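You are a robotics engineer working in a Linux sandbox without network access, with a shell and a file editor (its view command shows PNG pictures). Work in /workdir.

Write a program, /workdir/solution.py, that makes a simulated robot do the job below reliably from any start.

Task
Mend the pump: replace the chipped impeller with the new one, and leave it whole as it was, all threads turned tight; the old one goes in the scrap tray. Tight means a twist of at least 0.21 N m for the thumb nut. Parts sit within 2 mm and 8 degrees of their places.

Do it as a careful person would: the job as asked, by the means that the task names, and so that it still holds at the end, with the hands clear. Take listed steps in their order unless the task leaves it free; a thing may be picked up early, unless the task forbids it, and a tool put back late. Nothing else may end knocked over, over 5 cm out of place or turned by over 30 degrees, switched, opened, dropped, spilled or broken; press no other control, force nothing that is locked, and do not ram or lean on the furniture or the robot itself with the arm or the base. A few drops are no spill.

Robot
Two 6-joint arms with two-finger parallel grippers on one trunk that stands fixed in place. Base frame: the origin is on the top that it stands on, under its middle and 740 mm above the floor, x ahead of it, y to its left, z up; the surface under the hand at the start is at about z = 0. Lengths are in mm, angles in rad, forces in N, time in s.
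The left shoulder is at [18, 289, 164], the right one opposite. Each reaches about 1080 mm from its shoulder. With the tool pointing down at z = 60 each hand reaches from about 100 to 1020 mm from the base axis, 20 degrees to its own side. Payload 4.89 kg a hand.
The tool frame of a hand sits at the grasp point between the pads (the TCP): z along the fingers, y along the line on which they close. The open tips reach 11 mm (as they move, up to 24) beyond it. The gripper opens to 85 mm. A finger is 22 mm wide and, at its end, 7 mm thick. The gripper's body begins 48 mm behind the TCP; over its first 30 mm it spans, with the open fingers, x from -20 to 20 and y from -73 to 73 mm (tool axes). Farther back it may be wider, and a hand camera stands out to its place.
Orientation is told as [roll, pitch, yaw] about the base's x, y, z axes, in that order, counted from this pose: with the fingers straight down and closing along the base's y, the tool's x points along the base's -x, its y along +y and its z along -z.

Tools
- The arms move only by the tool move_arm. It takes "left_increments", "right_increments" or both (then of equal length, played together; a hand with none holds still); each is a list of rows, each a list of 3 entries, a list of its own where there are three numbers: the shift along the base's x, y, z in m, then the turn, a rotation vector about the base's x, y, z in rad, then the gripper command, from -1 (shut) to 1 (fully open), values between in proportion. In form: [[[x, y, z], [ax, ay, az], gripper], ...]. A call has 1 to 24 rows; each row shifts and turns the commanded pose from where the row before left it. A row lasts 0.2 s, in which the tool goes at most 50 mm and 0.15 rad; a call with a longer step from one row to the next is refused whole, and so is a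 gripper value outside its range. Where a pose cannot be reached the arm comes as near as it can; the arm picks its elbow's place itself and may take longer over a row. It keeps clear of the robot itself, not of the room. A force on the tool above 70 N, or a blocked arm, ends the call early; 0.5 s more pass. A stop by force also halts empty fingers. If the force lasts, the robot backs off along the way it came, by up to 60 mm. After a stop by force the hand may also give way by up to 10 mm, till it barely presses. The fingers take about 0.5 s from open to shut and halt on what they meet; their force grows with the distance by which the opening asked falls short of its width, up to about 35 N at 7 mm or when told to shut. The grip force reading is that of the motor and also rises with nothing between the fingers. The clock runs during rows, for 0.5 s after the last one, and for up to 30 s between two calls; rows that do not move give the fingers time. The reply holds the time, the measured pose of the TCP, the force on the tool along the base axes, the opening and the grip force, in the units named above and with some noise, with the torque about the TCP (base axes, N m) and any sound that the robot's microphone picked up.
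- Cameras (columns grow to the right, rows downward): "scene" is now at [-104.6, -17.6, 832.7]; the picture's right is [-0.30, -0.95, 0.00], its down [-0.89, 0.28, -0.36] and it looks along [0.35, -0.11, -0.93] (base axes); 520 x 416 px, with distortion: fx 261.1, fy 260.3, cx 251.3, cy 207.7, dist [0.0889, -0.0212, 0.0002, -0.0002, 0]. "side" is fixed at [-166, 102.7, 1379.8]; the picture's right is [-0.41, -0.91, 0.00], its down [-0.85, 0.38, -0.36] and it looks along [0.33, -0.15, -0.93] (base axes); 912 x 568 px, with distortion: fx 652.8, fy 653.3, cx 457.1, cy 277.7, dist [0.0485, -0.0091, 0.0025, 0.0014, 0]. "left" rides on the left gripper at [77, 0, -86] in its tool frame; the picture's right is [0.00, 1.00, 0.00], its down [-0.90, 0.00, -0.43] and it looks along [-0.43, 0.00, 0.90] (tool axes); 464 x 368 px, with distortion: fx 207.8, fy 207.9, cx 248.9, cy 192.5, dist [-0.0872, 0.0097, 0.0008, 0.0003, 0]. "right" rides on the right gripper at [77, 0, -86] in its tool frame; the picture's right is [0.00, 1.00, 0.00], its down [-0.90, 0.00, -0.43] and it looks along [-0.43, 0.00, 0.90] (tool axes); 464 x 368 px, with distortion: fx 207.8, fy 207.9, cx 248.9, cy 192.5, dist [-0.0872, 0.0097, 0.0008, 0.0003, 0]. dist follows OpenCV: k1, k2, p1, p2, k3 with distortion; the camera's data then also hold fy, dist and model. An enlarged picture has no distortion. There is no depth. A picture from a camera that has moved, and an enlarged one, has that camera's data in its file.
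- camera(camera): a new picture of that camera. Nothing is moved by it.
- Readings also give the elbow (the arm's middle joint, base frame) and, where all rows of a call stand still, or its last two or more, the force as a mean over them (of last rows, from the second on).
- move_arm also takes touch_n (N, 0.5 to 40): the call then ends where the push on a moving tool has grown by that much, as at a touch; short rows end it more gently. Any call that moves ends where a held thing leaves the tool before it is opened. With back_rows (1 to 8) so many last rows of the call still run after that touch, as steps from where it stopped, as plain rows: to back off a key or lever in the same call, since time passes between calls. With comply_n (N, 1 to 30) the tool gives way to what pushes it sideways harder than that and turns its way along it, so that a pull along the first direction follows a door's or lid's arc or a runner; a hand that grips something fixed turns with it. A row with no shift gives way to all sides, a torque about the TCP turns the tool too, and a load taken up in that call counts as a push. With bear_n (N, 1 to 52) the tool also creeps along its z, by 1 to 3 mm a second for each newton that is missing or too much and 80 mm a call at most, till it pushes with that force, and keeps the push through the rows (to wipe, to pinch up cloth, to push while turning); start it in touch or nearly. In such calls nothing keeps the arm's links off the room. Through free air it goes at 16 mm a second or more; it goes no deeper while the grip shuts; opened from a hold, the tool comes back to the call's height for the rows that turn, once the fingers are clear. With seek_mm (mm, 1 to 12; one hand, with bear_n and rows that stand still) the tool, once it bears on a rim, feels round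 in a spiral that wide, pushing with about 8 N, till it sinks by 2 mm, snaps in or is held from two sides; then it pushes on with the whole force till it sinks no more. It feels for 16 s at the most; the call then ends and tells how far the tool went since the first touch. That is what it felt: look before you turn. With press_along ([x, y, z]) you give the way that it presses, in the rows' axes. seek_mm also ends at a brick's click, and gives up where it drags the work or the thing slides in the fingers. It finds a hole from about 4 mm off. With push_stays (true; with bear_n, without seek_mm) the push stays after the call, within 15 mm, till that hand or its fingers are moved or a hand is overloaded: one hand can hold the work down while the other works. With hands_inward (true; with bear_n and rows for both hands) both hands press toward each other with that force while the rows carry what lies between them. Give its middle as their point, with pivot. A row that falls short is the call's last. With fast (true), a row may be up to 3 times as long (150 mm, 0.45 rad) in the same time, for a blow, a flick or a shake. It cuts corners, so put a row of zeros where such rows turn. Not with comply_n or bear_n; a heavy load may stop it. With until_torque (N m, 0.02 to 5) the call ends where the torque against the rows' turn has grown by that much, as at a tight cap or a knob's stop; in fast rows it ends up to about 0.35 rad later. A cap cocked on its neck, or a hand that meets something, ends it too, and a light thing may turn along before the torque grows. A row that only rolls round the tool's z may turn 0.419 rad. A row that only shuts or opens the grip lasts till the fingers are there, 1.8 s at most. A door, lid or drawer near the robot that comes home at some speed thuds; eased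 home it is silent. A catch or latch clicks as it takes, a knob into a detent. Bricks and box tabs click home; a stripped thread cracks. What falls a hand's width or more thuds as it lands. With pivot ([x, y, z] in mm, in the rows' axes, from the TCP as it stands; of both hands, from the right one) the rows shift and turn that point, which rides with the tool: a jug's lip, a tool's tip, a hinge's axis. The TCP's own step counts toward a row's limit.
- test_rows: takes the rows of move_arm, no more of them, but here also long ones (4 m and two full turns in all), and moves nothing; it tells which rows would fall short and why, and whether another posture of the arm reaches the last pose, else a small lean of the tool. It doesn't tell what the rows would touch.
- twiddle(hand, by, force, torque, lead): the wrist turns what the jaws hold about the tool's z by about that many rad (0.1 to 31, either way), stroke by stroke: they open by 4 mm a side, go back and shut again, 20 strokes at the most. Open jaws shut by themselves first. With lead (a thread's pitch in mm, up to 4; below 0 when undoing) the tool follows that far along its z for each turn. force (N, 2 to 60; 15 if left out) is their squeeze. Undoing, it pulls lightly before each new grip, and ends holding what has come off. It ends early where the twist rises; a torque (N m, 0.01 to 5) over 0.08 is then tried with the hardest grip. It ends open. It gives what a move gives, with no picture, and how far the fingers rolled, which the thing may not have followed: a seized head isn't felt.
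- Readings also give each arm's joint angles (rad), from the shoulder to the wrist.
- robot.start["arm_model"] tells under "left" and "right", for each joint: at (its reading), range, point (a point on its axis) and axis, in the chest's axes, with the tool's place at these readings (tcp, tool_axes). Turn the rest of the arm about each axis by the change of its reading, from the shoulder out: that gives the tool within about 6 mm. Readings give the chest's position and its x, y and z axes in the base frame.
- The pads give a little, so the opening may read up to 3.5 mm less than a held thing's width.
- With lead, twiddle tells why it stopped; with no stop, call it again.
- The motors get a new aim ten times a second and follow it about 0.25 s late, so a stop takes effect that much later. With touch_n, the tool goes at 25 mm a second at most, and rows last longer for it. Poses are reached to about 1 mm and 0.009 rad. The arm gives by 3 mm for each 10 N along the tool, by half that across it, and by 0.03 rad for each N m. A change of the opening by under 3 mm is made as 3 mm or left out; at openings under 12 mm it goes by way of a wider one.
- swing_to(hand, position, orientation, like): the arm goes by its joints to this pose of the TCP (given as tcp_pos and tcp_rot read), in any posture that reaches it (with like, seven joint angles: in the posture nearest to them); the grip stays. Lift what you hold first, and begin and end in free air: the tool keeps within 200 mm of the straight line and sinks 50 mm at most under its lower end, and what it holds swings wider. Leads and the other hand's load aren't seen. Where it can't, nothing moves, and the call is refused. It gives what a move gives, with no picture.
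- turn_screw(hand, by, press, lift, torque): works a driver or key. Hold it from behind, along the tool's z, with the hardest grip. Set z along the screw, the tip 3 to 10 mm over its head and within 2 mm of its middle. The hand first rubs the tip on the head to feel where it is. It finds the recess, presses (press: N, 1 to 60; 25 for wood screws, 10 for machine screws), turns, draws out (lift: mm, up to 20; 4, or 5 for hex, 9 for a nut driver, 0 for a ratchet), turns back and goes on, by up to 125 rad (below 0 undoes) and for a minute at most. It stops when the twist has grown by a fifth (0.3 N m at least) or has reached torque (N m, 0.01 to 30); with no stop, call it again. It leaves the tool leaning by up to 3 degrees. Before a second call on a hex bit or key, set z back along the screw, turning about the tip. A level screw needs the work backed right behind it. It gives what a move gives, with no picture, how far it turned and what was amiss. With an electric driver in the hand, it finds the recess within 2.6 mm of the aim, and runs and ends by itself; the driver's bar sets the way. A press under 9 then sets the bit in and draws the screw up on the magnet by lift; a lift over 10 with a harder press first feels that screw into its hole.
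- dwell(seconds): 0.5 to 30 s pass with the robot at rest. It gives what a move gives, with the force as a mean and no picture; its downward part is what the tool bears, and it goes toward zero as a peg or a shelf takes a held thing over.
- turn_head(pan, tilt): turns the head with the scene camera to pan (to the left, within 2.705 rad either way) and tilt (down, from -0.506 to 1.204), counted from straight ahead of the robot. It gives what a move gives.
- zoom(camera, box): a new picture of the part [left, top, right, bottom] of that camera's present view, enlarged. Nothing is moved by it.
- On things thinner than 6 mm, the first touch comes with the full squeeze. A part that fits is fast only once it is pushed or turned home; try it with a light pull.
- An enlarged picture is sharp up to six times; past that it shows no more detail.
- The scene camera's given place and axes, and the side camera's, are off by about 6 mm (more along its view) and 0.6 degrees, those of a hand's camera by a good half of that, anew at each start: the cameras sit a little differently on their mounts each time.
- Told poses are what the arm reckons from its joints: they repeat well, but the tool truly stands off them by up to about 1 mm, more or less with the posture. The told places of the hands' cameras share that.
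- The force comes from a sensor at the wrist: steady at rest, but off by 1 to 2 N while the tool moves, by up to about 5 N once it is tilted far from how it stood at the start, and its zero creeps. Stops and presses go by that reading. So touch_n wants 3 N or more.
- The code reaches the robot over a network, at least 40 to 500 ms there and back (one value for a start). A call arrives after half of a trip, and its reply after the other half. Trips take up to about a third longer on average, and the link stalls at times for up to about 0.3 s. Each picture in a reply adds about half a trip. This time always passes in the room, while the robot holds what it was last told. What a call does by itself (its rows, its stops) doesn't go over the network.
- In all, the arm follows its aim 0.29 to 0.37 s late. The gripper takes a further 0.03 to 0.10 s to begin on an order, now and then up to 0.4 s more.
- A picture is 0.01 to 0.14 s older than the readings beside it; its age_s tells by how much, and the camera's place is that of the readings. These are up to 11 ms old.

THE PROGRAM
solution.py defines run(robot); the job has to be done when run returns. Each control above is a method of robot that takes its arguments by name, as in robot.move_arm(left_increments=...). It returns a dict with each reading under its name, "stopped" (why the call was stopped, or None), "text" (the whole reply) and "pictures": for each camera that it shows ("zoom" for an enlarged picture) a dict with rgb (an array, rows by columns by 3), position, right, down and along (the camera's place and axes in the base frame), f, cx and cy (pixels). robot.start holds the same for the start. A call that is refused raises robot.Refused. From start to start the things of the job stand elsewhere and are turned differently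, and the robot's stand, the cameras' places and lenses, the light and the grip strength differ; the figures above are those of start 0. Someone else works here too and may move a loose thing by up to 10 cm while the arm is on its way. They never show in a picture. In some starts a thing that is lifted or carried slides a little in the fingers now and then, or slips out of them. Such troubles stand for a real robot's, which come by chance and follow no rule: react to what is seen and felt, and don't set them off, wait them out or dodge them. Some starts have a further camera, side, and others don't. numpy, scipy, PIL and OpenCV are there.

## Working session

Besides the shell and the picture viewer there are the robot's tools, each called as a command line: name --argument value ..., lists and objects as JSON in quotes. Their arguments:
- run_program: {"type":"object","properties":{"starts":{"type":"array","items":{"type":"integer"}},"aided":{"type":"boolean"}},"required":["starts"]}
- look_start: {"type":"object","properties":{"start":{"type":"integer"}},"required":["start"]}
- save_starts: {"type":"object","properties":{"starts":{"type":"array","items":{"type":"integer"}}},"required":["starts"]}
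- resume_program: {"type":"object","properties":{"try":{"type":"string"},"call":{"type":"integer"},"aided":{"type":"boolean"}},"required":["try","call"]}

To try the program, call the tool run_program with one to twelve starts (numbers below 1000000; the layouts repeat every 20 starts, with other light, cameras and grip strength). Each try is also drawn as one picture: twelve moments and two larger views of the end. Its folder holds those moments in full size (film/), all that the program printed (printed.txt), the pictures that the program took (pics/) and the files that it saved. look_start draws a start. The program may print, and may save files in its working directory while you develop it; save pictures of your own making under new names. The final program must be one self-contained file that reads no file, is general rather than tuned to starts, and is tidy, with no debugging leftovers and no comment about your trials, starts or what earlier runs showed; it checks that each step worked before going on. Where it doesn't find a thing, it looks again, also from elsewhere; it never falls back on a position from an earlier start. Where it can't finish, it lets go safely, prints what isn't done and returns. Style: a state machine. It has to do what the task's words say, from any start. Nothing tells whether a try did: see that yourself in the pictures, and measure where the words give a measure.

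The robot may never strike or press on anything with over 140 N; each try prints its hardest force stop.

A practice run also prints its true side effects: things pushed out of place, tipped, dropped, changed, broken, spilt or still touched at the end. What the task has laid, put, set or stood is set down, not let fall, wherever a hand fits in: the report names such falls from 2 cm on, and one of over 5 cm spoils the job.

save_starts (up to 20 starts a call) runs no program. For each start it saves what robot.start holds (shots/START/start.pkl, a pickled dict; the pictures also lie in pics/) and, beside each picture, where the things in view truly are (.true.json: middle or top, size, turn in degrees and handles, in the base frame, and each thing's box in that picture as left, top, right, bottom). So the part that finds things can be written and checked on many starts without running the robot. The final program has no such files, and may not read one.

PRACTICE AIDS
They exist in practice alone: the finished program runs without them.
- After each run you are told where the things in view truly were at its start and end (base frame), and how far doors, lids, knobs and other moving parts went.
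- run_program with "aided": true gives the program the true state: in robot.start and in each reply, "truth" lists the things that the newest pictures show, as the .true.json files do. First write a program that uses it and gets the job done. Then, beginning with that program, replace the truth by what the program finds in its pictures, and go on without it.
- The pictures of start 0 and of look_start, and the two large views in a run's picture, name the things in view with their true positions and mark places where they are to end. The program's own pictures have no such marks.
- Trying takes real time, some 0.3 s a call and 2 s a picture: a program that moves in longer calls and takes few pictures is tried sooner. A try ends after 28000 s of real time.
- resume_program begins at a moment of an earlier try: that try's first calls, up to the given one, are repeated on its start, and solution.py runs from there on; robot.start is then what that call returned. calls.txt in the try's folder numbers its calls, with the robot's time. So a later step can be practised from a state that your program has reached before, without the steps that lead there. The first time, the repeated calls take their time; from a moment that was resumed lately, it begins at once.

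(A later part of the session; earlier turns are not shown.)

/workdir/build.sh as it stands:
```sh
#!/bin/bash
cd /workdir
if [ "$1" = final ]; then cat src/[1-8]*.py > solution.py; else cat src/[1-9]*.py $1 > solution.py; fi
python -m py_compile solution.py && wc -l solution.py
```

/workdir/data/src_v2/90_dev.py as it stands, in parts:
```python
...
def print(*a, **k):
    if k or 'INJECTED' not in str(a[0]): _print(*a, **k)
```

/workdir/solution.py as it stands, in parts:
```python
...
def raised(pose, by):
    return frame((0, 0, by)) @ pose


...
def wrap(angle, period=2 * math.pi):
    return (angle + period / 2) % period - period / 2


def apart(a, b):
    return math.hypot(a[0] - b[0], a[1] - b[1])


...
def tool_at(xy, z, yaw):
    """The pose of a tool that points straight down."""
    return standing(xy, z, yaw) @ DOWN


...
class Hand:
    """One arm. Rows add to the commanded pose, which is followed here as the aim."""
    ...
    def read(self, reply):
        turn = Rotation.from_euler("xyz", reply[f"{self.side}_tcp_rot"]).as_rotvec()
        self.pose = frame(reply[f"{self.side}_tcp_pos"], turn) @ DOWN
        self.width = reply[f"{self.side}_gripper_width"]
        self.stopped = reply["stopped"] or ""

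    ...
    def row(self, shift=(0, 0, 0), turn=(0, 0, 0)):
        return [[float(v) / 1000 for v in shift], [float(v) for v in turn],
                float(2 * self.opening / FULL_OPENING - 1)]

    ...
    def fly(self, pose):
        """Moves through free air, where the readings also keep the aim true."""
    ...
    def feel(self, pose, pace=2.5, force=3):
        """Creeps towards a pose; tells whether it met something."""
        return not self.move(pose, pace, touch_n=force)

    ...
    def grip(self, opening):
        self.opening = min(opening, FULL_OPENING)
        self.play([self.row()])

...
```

run_program --starts '[302,303,304,305,306,307,308,309,310,311,312,313]'

```text
start 302: the program ran to its end; ended at 835 s after 567 calls; force stops 0; side effects: none; picture: runs/040_start302/film.png
truly, at the start (base frame, mm): new impeller middle [196.0, -66.0, 16.0], turned 97.0 degrees; fluff strainer middle [298.0, -6.0, 91.0], turned -94.0 degrees; pump cover middle [298.0, -6.0, 108.0], turned -94.0 degrees; thumb nut middle [302.0, 48.0, 104.0], turned -94.0 degrees; thumb nut middle [294.0, -60.0, 104.0], turned -94.0 degrees; chipped impeller middle [298.0, -6.0, 80.0], turned -94.0 degrees; pump scrap top [273.0, -241.0, 4.0], turned -62.0 degrees; pump leaflet middle [549.0, -43.0, 133.0], turned -103.0 degrees
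truly, at the end (base frame, mm): new impeller middle [298.0, -6.0, 80.0], turned -4.0 degrees; fluff strainer middle [298.0, -6.0, 91.0], turned -94.0 degrees; pump cover middle [298.0, -6.0, 108.0], turned -94.0 degrees; thumb nut middle [302.0, 48.0, 104.0], turned 86.0 degrees; thumb nut middle [294.0, -60.0, 104.0], turned 148.0 degrees; chipped impeller middle [274.0, -244.0, 20.0], turned -90.0 degrees; pump scrap top [273.0, -241.0, 4.0], turned -62.0 degrees; pump leaflet middle [549.0, -43.0, 133.0], turned -103.0 degrees
SET_DOWN: stopped in row 12 (right hand): the held thing left the tool; the commanded pose is now the measured one
GRASP: the new impeller is no longer where it was

start 303: the program ran to its end; ended at 723 s after 483 calls; force stops 0; side effects: none; picture: runs/040_start303/film.png
truly, at the start (base frame, mm): new impeller middle [122.0, 56.0, 16.0], turned -86.0 degrees; pump cover middle [263.0, 44.0, 108.0], turned -96.0 degrees; thumb nut middle [269.0, 97.0, 104.0], turned -96.0 degrees; thumb nut middle [257.0, -10.0, 104.0], turned -96.0 degrees; chipped impeller middle [263.0, 44.0, 80.0], turned -96.0 degrees; pump scrap top [321.0, -200.0, 4.0], turned -76.0 degrees; pump leaflet middle [567.0, 113.0, 133.0], turned -84.0 degrees; scrap tray middle [321.0, -200.0, 14.0], turned -76.0 degrees
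truly, at the end (base frame, mm): new impeller middle [263.0, 44.0, 79.0], turned -6.0 degrees; pump cover middle [263.0, 44.0, 108.0], turned -96.0 degrees; thumb nut middle [269.0, 97.0, 104.0], turned 138.0 degrees; thumb nut middle [257.0, -10.0, 104.0], turned 137.0 degrees; chipped impeller middle [322.0, -201.0, 20.0], turned -90.0 degrees; pump scrap top [321.0, -200.0, 4.0], turned -76.0 degrees; pump leaflet middle [567.0, 113.0, 133.0], turned -84.0 degrees
SET_DOWN: the strainer has shifted in the fingers
GRASP: the new impeller is no longer where it was

start 304: the program ran to its end; ended at 763 s after 461 calls; force stops 0; side effects: none; picture: runs/040_start304/film.png
truly, at the start (base frame, mm): new impeller middle [154.0, 192.0, 16.0], turned -175.0 degrees; pump cover middle [311.0, 112.0, 108.0], turned -84.0 degrees; thumb nut middle [306.0, 165.0, 104.0], turned -84.0 degrees; thumb nut middle [316.0, 58.0, 104.0], turned -84.0 degrees; chipped impeller middle [311.0, 112.0, 80.0], turned -84.0 degrees; pump scrap top [287.0, -84.0, 4.0], turned -67.0 degrees; pump leaflet middle [567.0, 245.0, 133.0], turned -79.0 degrees; scrap tray middle [287.0, -84.0, 14.0], turned -67.0 degrees
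truly, at the end (base frame, mm): new impeller middle [311.0, 112.0, 79.0], turned -174.0 degrees; pump cover middle [311.0, 112.0, 108.0], turned -84.0 degrees; thumb nut middle [306.0, 165.0, 104.0], turned 162.0 degrees; thumb nut middle [316.0, 58.0, 104.0], turned 160.0 degrees; chipped impeller middle [285.0, -84.0, 20.0], turned -90.0 degrees; pump scrap top [287.0, -84.0, 4.0], turned -67.0 degrees; scrap tray middle [287.0, -84.0, 14.0], turned -67.0 degrees
LIFT: the cover did not come along

start 305: the program ran to its end; ended at 676 s after 450 calls; force stops 0; side effects: none; picture: runs/040_start305/film.png
truly, at the start (base frame, mm): new impeller middle [150.0, 96.0, 16.0], turned -141.0 degrees; fluff strainer middle [302.0, 81.0, 91.0], turned -85.0 degrees; pump cover middle [302.0, 81.0, 108.0], turned -85.0 degrees; thumb nut middle [297.0, 135.0, 104.0], turned -85.0 degrees; thumb nut middle [306.0, 28.0, 104.0], turned -85.0 degrees; chipped impeller middle [302.0, 81.0, 80.0], turned -85.0 degrees; pump scrap top [426.0, -196.0, 4.0], turned -96.0 degrees; pump leaflet middle [623.0, 69.0, 133.0], turned -79.0 degrees; scrap tray middle [426.0, -196.0, 14.0], turned -96.0 degrees
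truly, at the end (base frame, mm): new impeller middle [302.0, 82.0, 79.0], turned -85.0 degrees; fluff strainer middle [302.0, 81.0, 91.0], turned -86.0 degrees; pump cover middle [302.0, 82.0, 108.0], turned -85.0 degrees; thumb nut middle [297.0, 135.0, 104.0], turned -112.0 degrees; thumb nut middle [306.0, 28.0, 104.0], turned -111.0 degrees; chipped impeller middle [427.0, -198.0, 20.0], turned -89.0 degrees; pump scrap top [426.0, -196.0, 4.0], turned -96.0 degrees

start 306: the program ran to its end; ended at 713 s after 456 calls; force stops 0; side effects: none; picture: runs/040_start306/film.png
truly, at the start (base frame, mm): new impeller middle [181.0, 234.0, 16.0], turned 106.0 degrees; fluff strainer middle [288.0, 107.0, 91.0], turned -94.0 degrees; pump cover middle [288.0, 107.0, 108.0], turned -94.0 degrees; thumb nut middle [292.0, 161.0, 104.0], turned -94.0 degrees; thumb nut middle [285.0, 54.0, 104.0], turned -94.0 degrees; chipped impeller middle [288.0, 107.0, 80.0], turned -94.0 degrees; pump scrap top [262.0, -161.0, 4.0], turned -64.0 degrees; pump leaflet middle [584.0, 62.0, 133.0], turned -107.0 degrees
truly, at the end (base frame, mm): new impeller middle [289.0, 108.0, 79.0], turned 87.0 degrees; pump cover middle [288.0, 108.0, 108.0], turned -94.0 degrees; thumb nut middle [292.0, 161.0, 104.0], turned -128.0 degrees; thumb nut middle [285.0, 54.0, 104.0], turned 141.0 degrees; chipped impeller middle [262.0, -163.0, 20.0], turned -90.0 degrees; pump scrap top [262.0, -161.0, 4.0], turned -64.0 degrees; scrap tray middle [262.0, -161.0, 14.0], turned -64.0 degrees
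SET_DOWN: the cover has shifted in the fingers

start 307: the program ran to its end; ended at 705 s after 448 calls; force stops 0; side effects: none; picture: runs/040_start307/film.png
truly, at the start (base frame, mm): new impeller middle [338.0, 47.0, 16.0], turned -62.0 degrees; fluff strainer middle [219.0, 148.0, 91.0], turned -89.0 degrees; pump cover middle [219.0, 148.0, 108.0], turned -89.0 degrees; thumb nut middle [218.0, 202.0, 104.0], turned -89.0 degrees; thumb nut middle [220.0, 94.0, 104.0], turned -89.0 degrees; chipped impeller middle [219.0, 148.0, 80.0], turned -89.0 degrees; pump scrap top [298.0, -93.0, 4.0], turned -113.0 degrees; pump leaflet middle [526.0, 70.0, 133.0], turned -83.0 degrees; scrap tray middle [298.0, -93.0, 14.0], turned -113.0 degrees
truly, at the end (base frame, mm): new impeller middle [219.0, 148.0, 79.0], turned -89.0 degrees; pump cover middle [219.0, 148.0, 108.0], turned -89.0 degrees; thumb nut middle [218.0, 202.0, 104.0], turned -172.0 degrees; thumb nut middle [220.0, 94.0, 104.0], turned 141.0 degrees; chipped impeller middle [298.0, -94.0, 20.0], turned -90.0 degrees; pump scrap top [298.0, -93.0, 4.0], turned -113.0 degrees; pump leaflet middle [526.0, 70.0, 133.0], turned -83.0 degrees; scrap tray middle [298.0, -93.0, 14.0], turned -113.0 degrees

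start 308: the program ran to its end; ended at 790 s after 524 calls; force stops 0; side effects: none; picture: runs/040_start308/film.png
truly, at the start (base frame, mm): new impeller middle [78.0, 166.0, 16.0], turned -103.0 degrees; pump cover middle [190.0, 87.0, 108.0], turned -92.0 degrees; thumb nut middle [193.0, 141.0, 104.0], turned -92.0 degrees; thumb nut middle [188.0, 33.0, 104.0], turned -92.0 degrees; chipped impeller middle [190.0, 87.0, 80.0], turned -92.0 degrees; pump scrap top [174.0, -212.0, 4.0], turned -67.0 degrees; pump leaflet middle [436.0, 173.0, 133.0], turned -81.0 degrees
truly, at the end (base frame, mm): new impeller middle [191.0, 87.0, 79.0], turned 178.0 degrees; pump cover middle [191.0, 87.0, 108.0], turned -92.0 degrees; thumb nut middle [193.0, 141.0, 104.0], turned -44.0 degrees; thumb nut middle [188.0, 33.0, 104.0], turned -137.0 degrees; chipped impeller middle [187.0, -204.0, 20.0], turned 53.0 degrees; pump scrap top [174.0, -213.0, 4.0], turned -67.0 degrees; pump leaflet middle [436.0, 173.0, 133.0], turned -81.0 degrees
SET_DOWN: the cover has shifted in the fingers
SEAT: stopped in row 4 (right hand): the held thing left the tool; the commanded pose is now the measured one

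start 309: the program ran to its end; ended at 818 s after 448 calls; force stops 0; side effects: none; picture: runs/040_start309/film.png
truly, at the start (base frame, mm): new impeller middle [361.0, 245.0, 16.0], turned 31.0 degrees; pump cover middle [285.0, 108.0, 108.0], turned -84.0 degrees; thumb nut middle [280.0, 162.0, 104.0], turned -84.0 degrees; thumb nut middle [291.0, 55.0, 104.0], turned -84.0 degrees; chipped impeller middle [285.0, 108.0, 80.0], turned -84.0 degrees; pump scrap top [234.0, -106.0, 4.0], turned -47.0 degrees; pump leaflet middle [573.0, 229.0, 133.0], turned -94.0 degrees
truly, at the end (base frame, mm): new impeller middle [285.0, 108.0, 79.0], turned 96.0 degrees; pump cover middle [285.0, 108.0, 108.0], turned -84.0 degrees; thumb nut middle [280.0, 162.0, 104.0], turned 158.0 degrees; thumb nut middle [291.0, 55.0, 104.0], turned 162.0 degrees; chipped impeller middle [235.0, -110.0, 20.0], turned -81.0 degrees; pump scrap top [234.0, -106.0, 4.0], turned -47.0 degrees; scrap tray middle [234.0, -106.0, 14.0], turned -47.0 degrees

start 310: the program ran to its end; ended at 705 s after 449 calls; force stops 0; side effects: none; picture: runs/040_start310/film.png
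truly, at the start (base frame, mm): new impeller middle [414.0, 246.0, 16.0], turned -83.0 degrees; pump cover middle [291.0, 124.0, 108.0], turned -94.0 degrees; thumb nut middle [295.0, 178.0, 104.0], turned -94.0 degrees; thumb nut middle [288.0, 70.0, 104.0], turned -94.0 degrees; chipped impeller middle [291.0, 124.0, 80.0], turned -94.0 degrees; pump scrap top [287.0, -161.0, 4.0], turned -101.0 degrees; pump leaflet middle [594.0, 145.0, 133.0], turned -89.0 degrees; scrap tray middle [287.0, -161.0, 14.0], turned -101.0 degrees
truly, at the end (base frame, mm): new impeller middle [292.0, 124.0, 80.0], turned -94.0 degrees; pump cover middle [291.0, 124.0, 108.0], turned -94.0 degrees; thumb nut middle [295.0, 178.0, 104.0], turned 49.0 degrees; thumb nut middle [288.0, 70.0, 104.0], turned 139.0 degrees; chipped impeller middle [291.0, -163.0, 20.0], turned -90.0 degrees; pump scrap top [287.0, -161.0, 4.0], turned -101.0 degrees; scrap tray middle [287.0, -161.0, 14.0], turned -101.0 degrees

start 311: the program ran to its end; ended at 665 s after 446 calls; force stops 0; side effects: none; picture: runs/040_start311/film.png
truly, at the start (base frame, mm): new impeller middle [234.0, 354.0, 16.0], turned -87.0 degrees; pump cover middle [230.0, 150.0, 108.0], turned -88.0 degrees; thumb nut middle [228.0, 204.0, 104.0], turned -88.0 degrees; thumb nut middle [232.0, 96.0, 104.0], turned -88.0 degrees; chipped impeller middle [230.0, 150.0, 80.0], turned -88.0 degrees; pump scrap top [360.0, 159.0, 4.0], turned 74.0 degrees; pump leaflet middle [546.0, 215.0, 133.0], turned -89.0 degrees; scrap tray middle [360.0, 159.0, 14.0], turned 74.0 degrees
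truly, at the end (base frame, mm): new impeller middle [230.0, 150.0, 79.0], turned 2.0 degrees; pump cover middle [230.0, 150.0, 108.0], turned -88.0 degrees; thumb nut middle [228.0, 204.0, 104.0], turned 146.0 degrees; thumb nut middle [232.0, 96.0, 104.0], turned 145.0 degrees; chipped impeller middle [360.0, 159.0, 20.0], turned -90.0 degrees; pump scrap top [360.0, 159.0, 4.0], turned 74.0 degrees; scrap tray middle [360.0, 159.0, 14.0], turned 74.0 degrees

start 312: the program ran to its end; ended at 682 s after 447 calls; force stops 0; side effects: none; picture: runs/040_start312/film.png
truly, at the start (base frame, mm): new impeller middle [394.0, 32.0, 16.0], turned 109.0 degrees; fluff strainer middle [281.0, -24.0, 91.0], turned -91.0 degrees; pump cover middle [281.0, -24.0, 108.0], turned -91.0 degrees; thumb nut middle [282.0, 30.0, 104.0], turned -91.0 degrees; thumb nut middle [279.0, -78.0, 104.0], turned -91.0 degrees; chipped impeller middle [281.0, -24.0, 80.0], turned -91.0 degrees; pump scrap top [442.0, -322.0, 4.0], turned -128.0 degrees; pump leaflet middle [573.0, 0.0, 133.0], turned -102.0 degrees; scrap tray middle [442.0, -322.0, 14.0], turned -128.0 degrees
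truly, at the end (base frame, mm): new impeller middle [281.0, -24.0, 80.0], turned 89.0 degrees; fluff strainer middle [280.0, -24.0, 91.0], turned -91.0 degrees; pump cover middle [280.0, -24.0, 108.0], turned -92.0 degrees; thumb nut middle [282.0, 30.0, 104.0], turned 151.0 degrees; thumb nut middle [279.0, -78.0, 104.0], turned 150.0 degrees; chipped impeller middle [440.0, -323.0, 20.0], turned -90.0 degrees; pump scrap top [442.0, -322.0, 4.0], turned -128.0 degrees; pump leaflet middle [573.0, 0.0, 133.0], turned -102.0 degrees

start 313: the program ran to its end; ended at 706 s after 504 calls; force stops 0; side effects: none; picture: runs/040_start313/film.png
truly, at the start (base frame, mm): new impeller middle [144.0, 254.0, 16.0], turned 80.0 degrees; pump cover middle [169.0, 65.0, 108.0], turned -87.0 degrees; thumb nut middle [166.0, 119.0, 104.0], turned -87.0 degrees; thumb nut middle [172.0, 11.0, 104.0], turned -87.0 degrees; chipped impeller middle [169.0, 65.0, 80.0], turned -87.0 degrees; pump scrap top [188.0, -130.0, 4.0], turned -76.0 degrees; pump leaflet middle [484.0, 81.0, 133.0], turned -90.0 degrees
truly, at the end (base frame, mm): new impeller middle [169.0, 65.0, 80.0], turned 93.0 degrees; pump cover middle [168.0, 65.0, 108.0], turned -87.0 degrees; thumb nut middle [166.0, 119.0, 104.0], turned 175.0 degrees; thumb nut middle [172.0, 11.0, 104.0], turned 139.0 degrees; chipped impeller middle [198.0, -116.0, 20.0], turned 90.0 degrees; pump scrap top [188.0, -130.0, 4.0], turned -76.0 degrees; pump leaflet middle [484.0, 81.0, 133.0], turned -90.0 degrees; scrap tray middle [188.0, -130.0, 14.0], turned -76.0 degrees
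SET_DOWN: stopped in row 1 (right hand): the held thing left the tool; the commanded pose is now the measured one
SET_DOWN: stopped in row 1 (right hand): the held thing left the tool; the commanded pose is now the measured one
```

View /workdir/runs/040_start313/film.png

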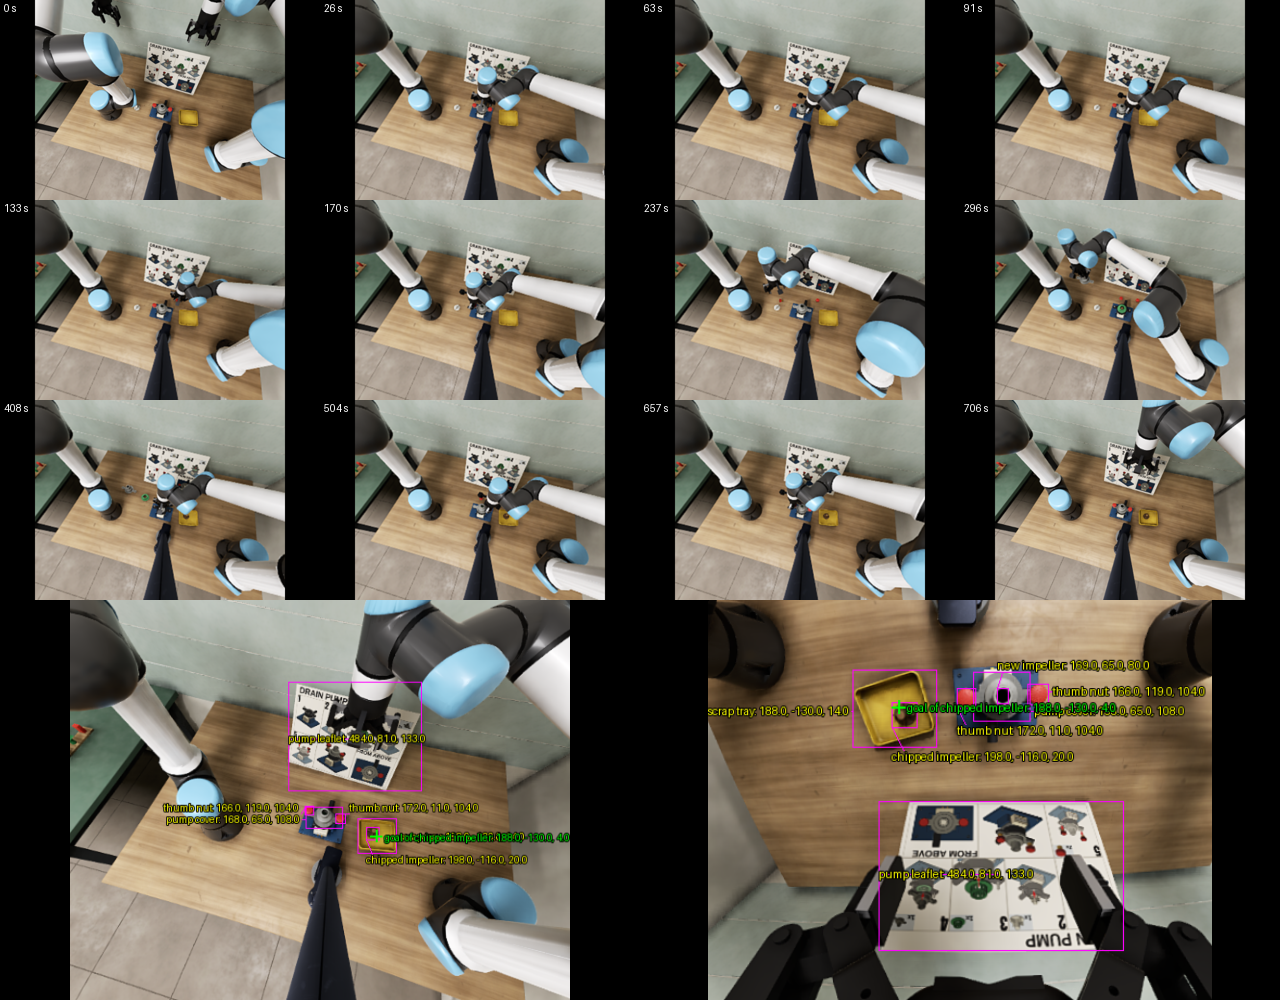

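View /workdir/runs/040_start308/film.png

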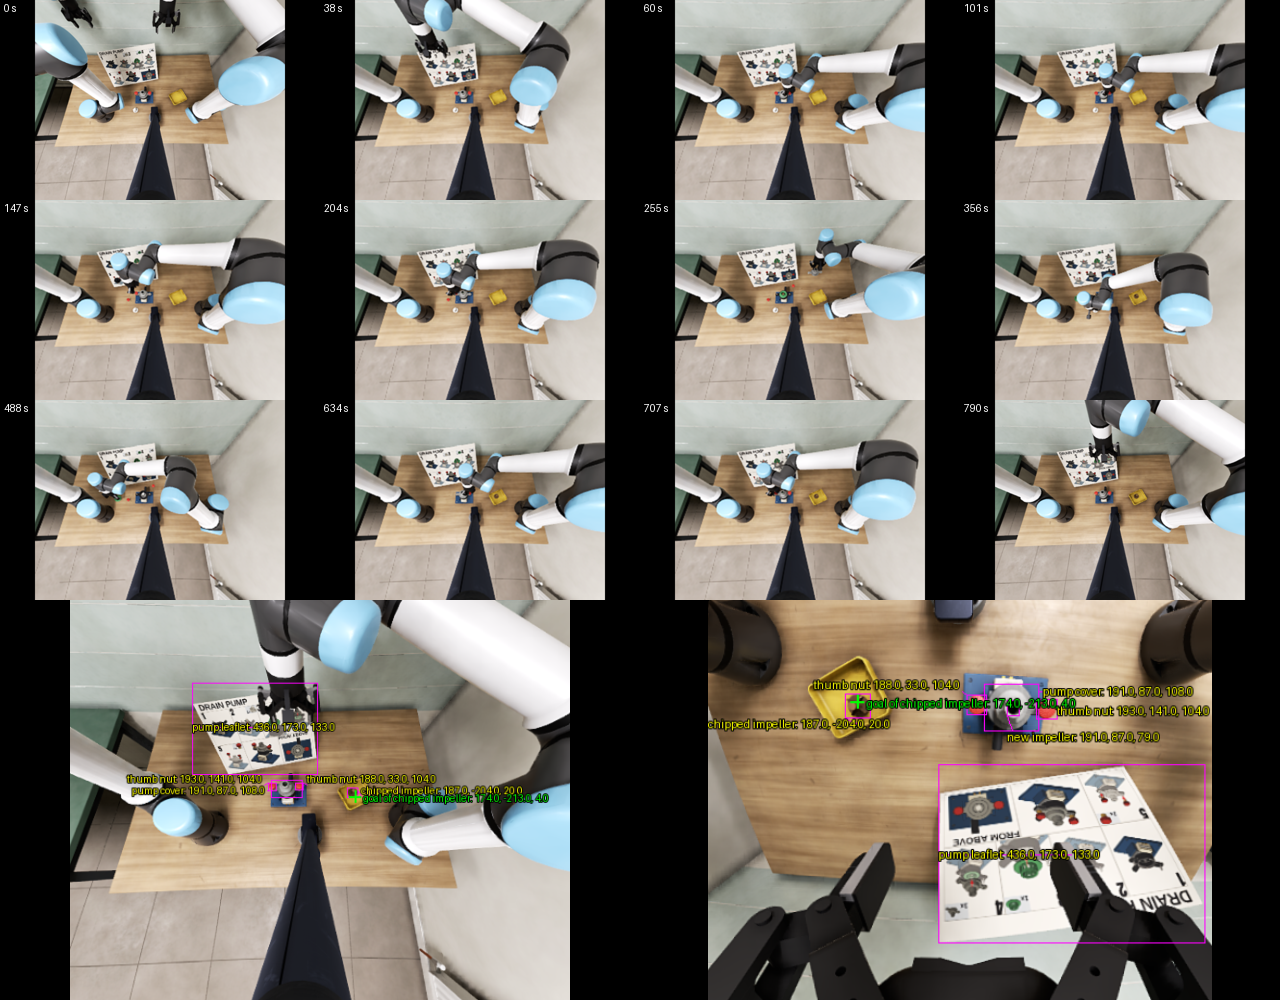

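```bash
cd /workdir; ls runs/040_start313; head -c 900 runs/040_start313/calls.txt; echo; grep -n -i "left the\|thud\|crack\|sound\|heard" runs/040_*/calls.txt | cut -c1-260 | head -30; tail -2 runs/040_start305/calls.txt | cut -c1-200
```

```text
calls.txt
film
film.png
pics
printed.txt
solution.py
1 2.1 s move_arm
2 4.6 s move_arm
3 7.2 s move_arm
4 9.1 s move_arm
5 9.1 s camera
6 11.9 s test_rows
7 12.0 s test_rows
8 14.9 s move_arm
9 16.1 s move_arm
10 16.1 s zoom
11 16.2 s test_rows
12 16.3 s test_rows
13 17.4 s move_arm
14 19.3 s move_arm
15 20.4 s move_arm
16 20.5 s zoom
17 20.6 s test_rows
18 20.7 s test_rows
19 21.8 s move_arm
20 23.7 s move_arm
21 24.8 s move_arm
22 24.9 s zoom
23 26.5 s test_rows
24 27.6 s move_arm
25 29.5 s move_arm
26 29.6 s camera
27 31.6 s test_rows
28 33.5 s move_arm
29 33.5 s camera
30 35.7 s test_rows
31 38.0 s move_arm
32 38.1 s camera
33 40.5 s test_rows
34 40.6 s test_rows
35 43.7 s move_arm
36 43.8 s zoom
37 44.1 s test_rows
38 44.5 s test_rows
39 46.6 s move_arm
40 46.6 s zoom
41 46.9 s test_rows
42 49.0 s move_arm
43 50.4 s move_arm
44 52.1 s move_arm
45 53.4 s move_arm
46 56.9 s move_arm
47 58.0 s move_arm
48 61.5 s move_arm
49 62.6 s move_a
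449 673.5 s test_rows
450 675.6 s move_arm
```

```bash
cd /workdir && cat > probe3.py <<'EOF'


def run(robot):
    hand = Hand.__new__(Hand); hand.robot, hand.side, hand.base = robot, "right", np.array([18., -289, 164])
    hand.read(robot.start); hand.aim, hand.opening = hand.pose, 40
    T = robot.camera(camera="right")["truth"]
    places = [t["centre"][:2] for t in T if "nut" in t["name"]]
    def nut(xy):
        T = robot.camera(camera="right")["truth"]
        for t in T:
            if "strainer" in t["name"]: seen["s"] = t["centre"], t["tilt"]
        return min((t for t in T if "nut" in t["name"]), key=lambda t: apart(t["centre"], xy))
    seen = {}
    for xy in places:
        hand.opening = 40
        hand.fly(tool_at(xy, 195, 0)); hand.fly(tool_at(xy, 145, 0)); hand.feel(tool_at(xy, 127, 0))
        y0 = nut(xy)["yaw"]; hand.grip(0); out = []
        for k in range(16):
            r = robot.move_arm(right_increments=[hand.row(turn=(0, 0, 0.04 if k < 8 else 0.14))] + [hand.row()] * 2)
            out.append("%.0f:%.2f" % (math.degrees(wrap(math.radians(nut(xy)["yaw"] - y0))), -r["right_wrist_torque"][2]))
        print("as left", y0, "grip", r["right_grip_force"], "undone deg:torque", *out); hand.grip(40); hand.aim = hand.pose
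        hand.fly(raised(hand.aim, 70))
    print("strainer", seen)
EOF
cat src/[1-8]*.py probe3.py > solution.py
```

```text
(no output)
```

resume_program --try "040_start305" --call 450 --aided true

```text
start 305: the program ran to its end; ended at 746 s after 79 calls; force stops 0; side effects: none; picture: runs/041_start305/film.png
truly, at the start (base frame, mm): new impeller middle [150.0, 96.0, 16.0], turned -141.0 degrees; fluff strainer middle [302.0, 81.0, 91.0], turned -85.0 degrees; pump cover middle [302.0, 81.0, 108.0], turned -85.0 degrees; thumb nut middle [297.0, 135.0, 104.0], turned -85.0 degrees; thumb nut middle [306.0, 28.0, 104.0], turned -85.0 degrees; chipped impeller middle [302.0, 81.0, 80.0], turned -85.0 degrees; pump scrap top [426.0, -196.0, 4.0], turned -96.0 degrees; pump leaflet middle [623.0, 69.0, 133.0], turned -79.0 degrees; scrap tray middle [426.0, -196.0, 14.0], turned -96.0 degrees
truly, at the end (base frame, mm): new impeller middle [302.0, 82.0, 79.0], turned -85.0 degrees; fluff strainer middle [302.0, 82.0, 91.0], turned -85.0 degrees; pump cover middle [301.0, 82.0, 108.0], turned -85.0 degrees; thumb nut middle [297.0, 135.0, 104.0], turned -44.0 degrees; thumb nut middle [306.0, 28.0, 104.0], turned -43.0 degrees; chipped impeller middle [427.0, -198.0, 20.0], turned -89.0 degrees; pump scrap top [426.0, -196.0, 4.0], turned -96.0 degrees; scrap tray middle [426.0, -196.0, 14.0], turned -96.0 degrees; pump leaflet middle [623.0, 69.0, 133.0], turned -79.0 degrees
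as left -112.0 grip 44.1 undone deg:torque 1:0.37 1:0.34 2:0.16 2:0.16 3:0.12 3:0.33 4:0.37 4:0.36 12:0.24 20:0.25 28:0.03 36:0.11 44:0.03 52:0.05 60:-0.00 68:0.01
as left -111.0 grip 43.9 undone deg:torque 0:0.36 1:0.16 2:0.33 2:0.21 2:0.13 3:0.15 3:0.15 4:0.40 12:0.07 19:0.14 28:0.08 36:0.01 44:-0.00 52:0.01 60:0.01 68:0.01
strainer {'s': ([302.0, 82.0, 91.0], 0)}
```

resume_program --try "040_start308" --call 524 --aided true

```text
start 308: the program ran to its end; ended at 861 s after 79 calls; force stops 0; side effects: none; picture: runs/042_start308/film.png
truly, at the start (base frame, mm): new impeller middle [78.0, 166.0, 16.0], turned -103.0 degrees; pump cover middle [190.0, 87.0, 108.0], turned -92.0 degrees; thumb nut middle [193.0, 141.0, 104.0], turned -92.0 degrees; thumb nut middle [188.0, 33.0, 104.0], turned -92.0 degrees; chipped impeller middle [190.0, 87.0, 80.0], turned -92.0 degrees; pump scrap top [174.0, -212.0, 4.0], turned -67.0 degrees; pump leaflet middle [436.0, 173.0, 133.0], turned -81.0 degrees
truly, at the end (base frame, mm): new impeller middle [191.0, 87.0, 79.0], turned 178.0 degrees; pump cover middle [191.0, 87.0, 108.0], turned -92.0 degrees; thumb nut middle [193.0, 141.0, 104.0], turned 24.0 degrees; thumb nut middle [188.0, 33.0, 104.0], turned -66.0 degrees; chipped impeller middle [187.0, -204.0, 20.0], turned 53.0 degrees; pump scrap top [174.0, -213.0, 4.0], turned -67.0 degrees; pump leaflet middle [436.0, 173.0, 133.0], turned -81.0 degrees; scrap tray middle [174.0, -213.0, 14.0], turned -67.0 degrees
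as left -44.0 grip 43.2 undone deg:torque 0:0.24 1:0.32 1:0.19 1:0.08 2:0.20 2:0.26 3:0.25 4:0.34 12:0.19 20:0.25 27:0.10 36:-0.07 44:0.10 52:-0.07 60:-0.03 68:0.02
as left -137.0 grip 42.6 undone deg:torque 0:0.26 1:0.24 1:0.21 2:0.24 2:0.31 3:0.36 4:0.26 6:0.40 14:0.22 22:0.26 30:-0.13 39:0.02 46:0.06 55:-0.00 63:0.02 71:0.04
strainer {'s': ([190.0, 87.0, 91.0], 0)}
```

resume_program --try "040_start304" --call 461 --aided true

```text
start 304: the program ran to its end; ended at 851 s after 79 calls; force stops 0; side effects: none; picture: runs/043_start304/film.png
truly, at the start (base frame, mm): new impeller middle [154.0, 192.0, 16.0], turned -175.0 degrees; pump cover middle [311.0, 112.0, 108.0], turned -84.0 degrees; thumb nut middle [306.0, 165.0, 104.0], turned -84.0 degrees; thumb nut middle [316.0, 58.0, 104.0], turned -84.0 degrees; chipped impeller middle [311.0, 112.0, 80.0], turned -84.0 degrees; pump scrap top [287.0, -84.0, 4.0], turned -67.0 degrees; pump leaflet middle [567.0, 245.0, 133.0], turned -79.0 degrees; scrap tray middle [287.0, -84.0, 14.0], turned -67.0 degrees
truly, at the end (base frame, mm): new impeller middle [311.0, 112.0, 79.0], turned -174.0 degrees; pump cover middle [311.0, 112.0, 108.0], turned -84.0 degrees; thumb nut middle [306.0, 165.0, 104.0], turned -133.0 degrees; thumb nut middle [316.0, 58.0, 104.0], turned -132.0 degrees; chipped impeller middle [285.0, -84.0, 20.0], turned -90.0 degrees; pump scrap top [287.0, -84.0, 4.0], turned -67.0 degrees; scrap tray middle [287.0, -84.0, 14.0], turned -67.0 degrees; pump leaflet middle [567.0, 245.0, 133.0], turned -79.0 degrees
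as left 162.0 grip 37.7 undone deg:torque 0:0.35 1:0.28 1:0.22 2:0.32 2:0.18 3:-0.10 3:0.18 4:0.19 10:0.14 17:0.01 25:-0.05 33:0.04 41:-0.08 49:-0.00 57:-0.00 65:-0.02
as left 160.0 grip 37.9 undone deg:torque 0:0.38 1:0.38 1:0.22 2:0.15 2:-0.04 3:0.12 3:0.10 4:0.41 11:0.18 19:0.13 27:0.01 35:-0.03 43:0.06 52:-0.02 59:-0.00 68:-0.04
strainer {'s': ([312.0, 112.0, 91.0], 0)}
```

```bash
cd /workdir && ./build.sh final && cmp solution.py runs/040_start313/solution.py && echo same
```

```text
1537 solution.py
same
```

```bash
cd /workdir && head -8 runs/040_start304/calls.txt; cat src/[1-8]*.py probe3.py > solution.py
```

```text
1 2.6 s move_arm
2 6.1 s move_arm
3 8.8 s move_arm
4 10.3 s move_arm
5 12.8 s move_arm
6 13.1 s camera
7 16.3 s test_rows
8 16.7 s test_rows
```

resume_program --try "040_start304" --call 6 --aided true

```text
start 304: the program ran to its end; ended at 99 s after 79 calls; force stops 0; side effects: none; picture: runs/044_start304/film.png
truly, at the start (base frame, mm): new impeller middle [154.0, 192.0, 16.0], turned -175.0 degrees; pump cover middle [311.0, 112.0, 108.0], turned -84.0 degrees; thumb nut middle [306.0, 165.0, 104.0], turned -84.0 degrees; thumb nut middle [316.0, 58.0, 104.0], turned -84.0 degrees; chipped impeller middle [311.0, 112.0, 80.0], turned -84.0 degrees; pump scrap top [287.0, -84.0, 4.0], turned -67.0 degrees; pump leaflet middle [567.0, 245.0, 133.0], turned -79.0 degrees; scrap tray middle [287.0, -84.0, 14.0], turned -67.0 degrees
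truly, at the end (base frame, mm): new impeller middle [154.0, 192.0, 16.0], turned -175.0 degrees; pump cover middle [311.0, 112.0, 108.0], turned -84.0 degrees; thumb nut middle [306.0, 165.0, 104.0], turned -1.0 degrees; thumb nut middle [316.0, 58.0, 104.0], turned -2.0 degrees; chipped impeller middle [311.0, 112.0, 80.0], turned -84.0 degrees; pump scrap top [287.0, -84.0, 4.0], turned -67.0 degrees; scrap tray middle [287.0, -84.0, 14.0], turned -67.0 degrees; pump leaflet middle [567.0, 245.0, 133.0], turned -79.0 degrees
as left -84.0 grip 37.7 undone deg:torque 1:0.09 4:0.10 6:0.07 8:0.07 11:0.06 13:-0.02 15:-0.03 18:0.05 26:0.04 34:0.04 42:0.03 50:0.04 58:0.01 66:0.02 74:-0.01 82:0.05
as left -84.0 grip 37.9 undone deg:torque 1:0.06 4:0.02 6:0.03 9:-0.04 11:0.07 14:0.07 16:-0.04 18:-0.00 26:-0.02 34:0.02 42:-0.00 50:-0.01 58:-0.01 66:-0.00 74:-0.03 82:-0.01
strainer {'s': ([311.0, 112.0, 91.0], 0)}
```

```bash
cd /workdir && sed -e 's/0.04 if k < 8 else 0.14/-0.04/' -e 's/-r\["right_wrist_torque"\]/r["right_wrist_torque"]/' -e 's/undone deg/further deg/' probe3.py > probe4.py && cat src/[1-8]*.py probe4.py > solution.py
```

```text
(no output)
```

resume_program --try "040_start304" --call 461 --aided true

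```text
start 304: the program ran to its end; ended at 851 s after 79 calls; force stops 0; side effects: none; picture: runs/045_start304/film.png
truly, at the start (base frame, mm): new impeller middle [154.0, 192.0, 16.0], turned -175.0 degrees; pump cover middle [311.0, 112.0, 108.0], turned -84.0 degrees; thumb nut middle [306.0, 165.0, 104.0], turned -84.0 degrees; thumb nut middle [316.0, 58.0, 104.0], turned -84.0 degrees; chipped impeller middle [311.0, 112.0, 80.0], turned -84.0 degrees; pump scrap top [287.0, -84.0, 4.0], turned -67.0 degrees; pump leaflet middle [567.0, 245.0, 133.0], turned -79.0 degrees; scrap tray middle [287.0, -84.0, 14.0], turned -67.0 degrees
truly, at the end (base frame, mm): new impeller middle [311.0, 112.0, 79.0], turned -174.0 degrees; fluff strainer middle [312.0, 112.0, 91.0], turned -84.0 degrees; pump cover middle [311.0, 112.0, 108.0], turned -84.0 degrees; thumb nut middle [306.0, 165.0, 104.0], turned 156.0 degrees; thumb nut middle [316.0, 58.0, 104.0], turned 155.0 degrees; chipped impeller middle [285.0, -84.0, 20.0], turned -90.0 degrees; pump scrap top [287.0, -84.0, 4.0], turned -67.0 degrees; scrap tray middle [287.0, -84.0, 14.0], turned -67.0 degrees; pump leaflet middle [567.0, 245.0, 133.0], turned -79.0 degrees
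as left 162.0 grip 37.5 further deg:torque -1:0.31 -1:0.22 -1:0.26 -2:0.33 -2:0.23 -3:0.36 -3:0.45 -4:0.46 -4:0.33 -5:0.39 -5:0.35 -5:0.23 -6:0.22 -6:0.15 -6:0.31 -6:0.33
as left 160.0 grip 37.9 further deg:torque -1:0.31 -1:0.28 -1:0.37 -1:0.22 -1:0.30 -2:0.38 -2:0.40 -3:0.46 -3:0.40 -4:0.32 -4:0.32 -4:0.25 -5:0.25 -5:0.17 -5:0.25 -5:0.37
strainer {'s': ([312.0, 112.0, 91.0], 0)}
```

```bash
cd /workdir && ./build.sh final && cmp solution.py runs/040_start313/solution.py && echo same
```

```text
1537 solution.py
same
```

```bash
cd /workdir && python - <<'EOF'
from PIL import Image, ImageDraw
M = Image.new('RGB', (4*480, 3*380))
for k, s in enumerate(range(302, 314)):
    im = Image.open(f'runs/040_start{s}/film.png').convert('RGB').crop((708, 600, 1212, 1000)).resize((480, 380))
    ImageDraw.Draw(im).text((5, 365), str(s), fill=(255, 255, 255))
    M.paste(im, (k % 4 * 480, k // 4 * 380))
M.save('/tmp/ends.png')
EOF
grep -c "Not done" runs/040_*/printed.txt | tr '\n' ' '; grep -n "open(\|truth\|pickle\|time\.\|start [0-9]" solution.py; wc -l solution.py; tail -3 solution.py
```

```text
runs/040_start302/printed.txt:0 runs/040_start303/printed.txt:0 runs/040_start304/printed.txt:0 runs/040_start305/printed.txt:0 runs/040_start306/printed.txt:0 runs/040_start307/printed.txt:0 runs/040_start308/printed.txt:0 runs/040_start309/printed.txt:0 runs/040_start310/printed.txt:0 runs/040_start311/printed.txt:0 runs/040_start312/printed.txt:0 runs/040_start313/printed.txt:0 1115:            elif self.is_open(below):
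1128:            yield from islice(find_small(evidence, spots[self.is_open(spots)], 0.7 * min(kind.radius, 36)), count)
1130:    def is_open(self, spots):
1152:            if tilt_of(pose) > 1 or not self.is_open(kind.middle(pose)):
1167:        likely = self.is_open(kind.middle(pose)) and any(self.has_colour(view, pose) for view in views)
1537 solution.py

def run(robot):
    Job(robot).run()
```

View /tmp/ends.png

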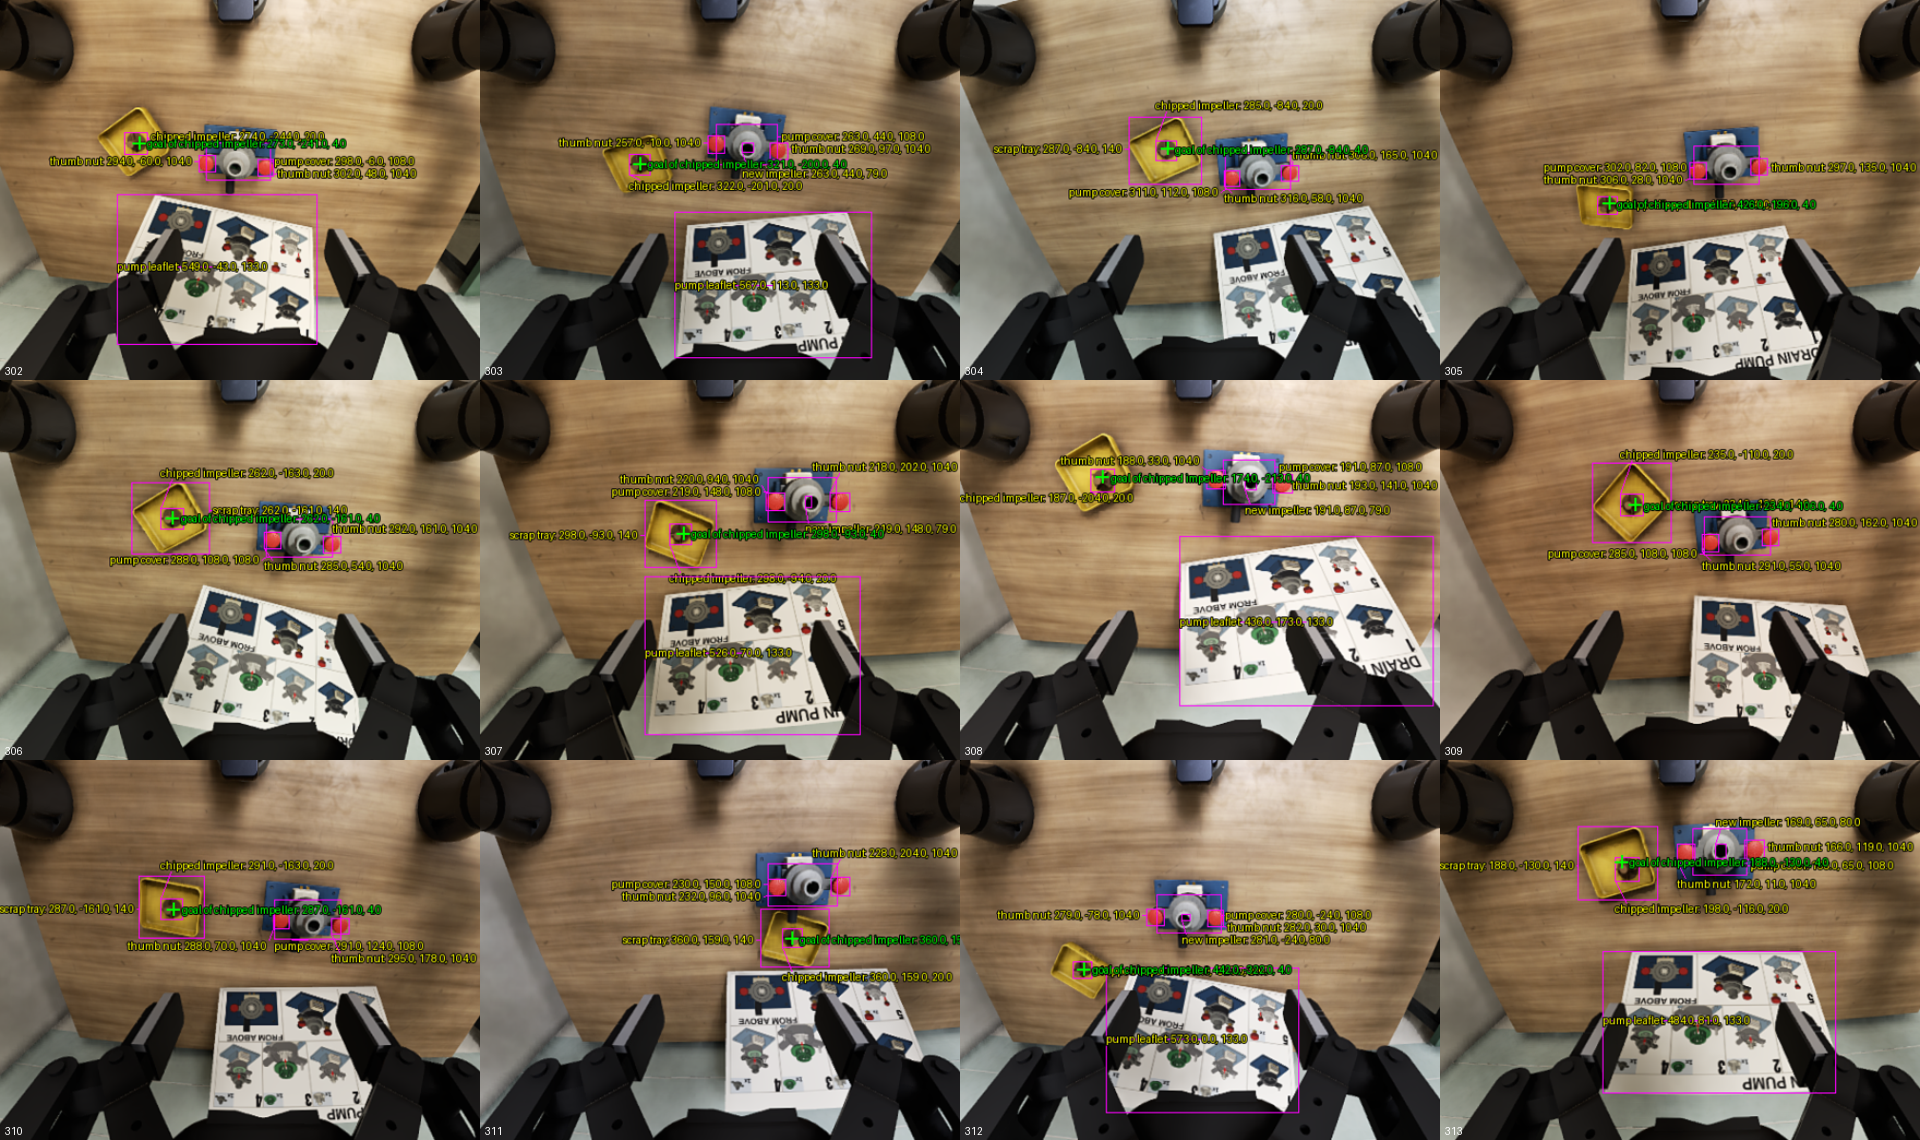

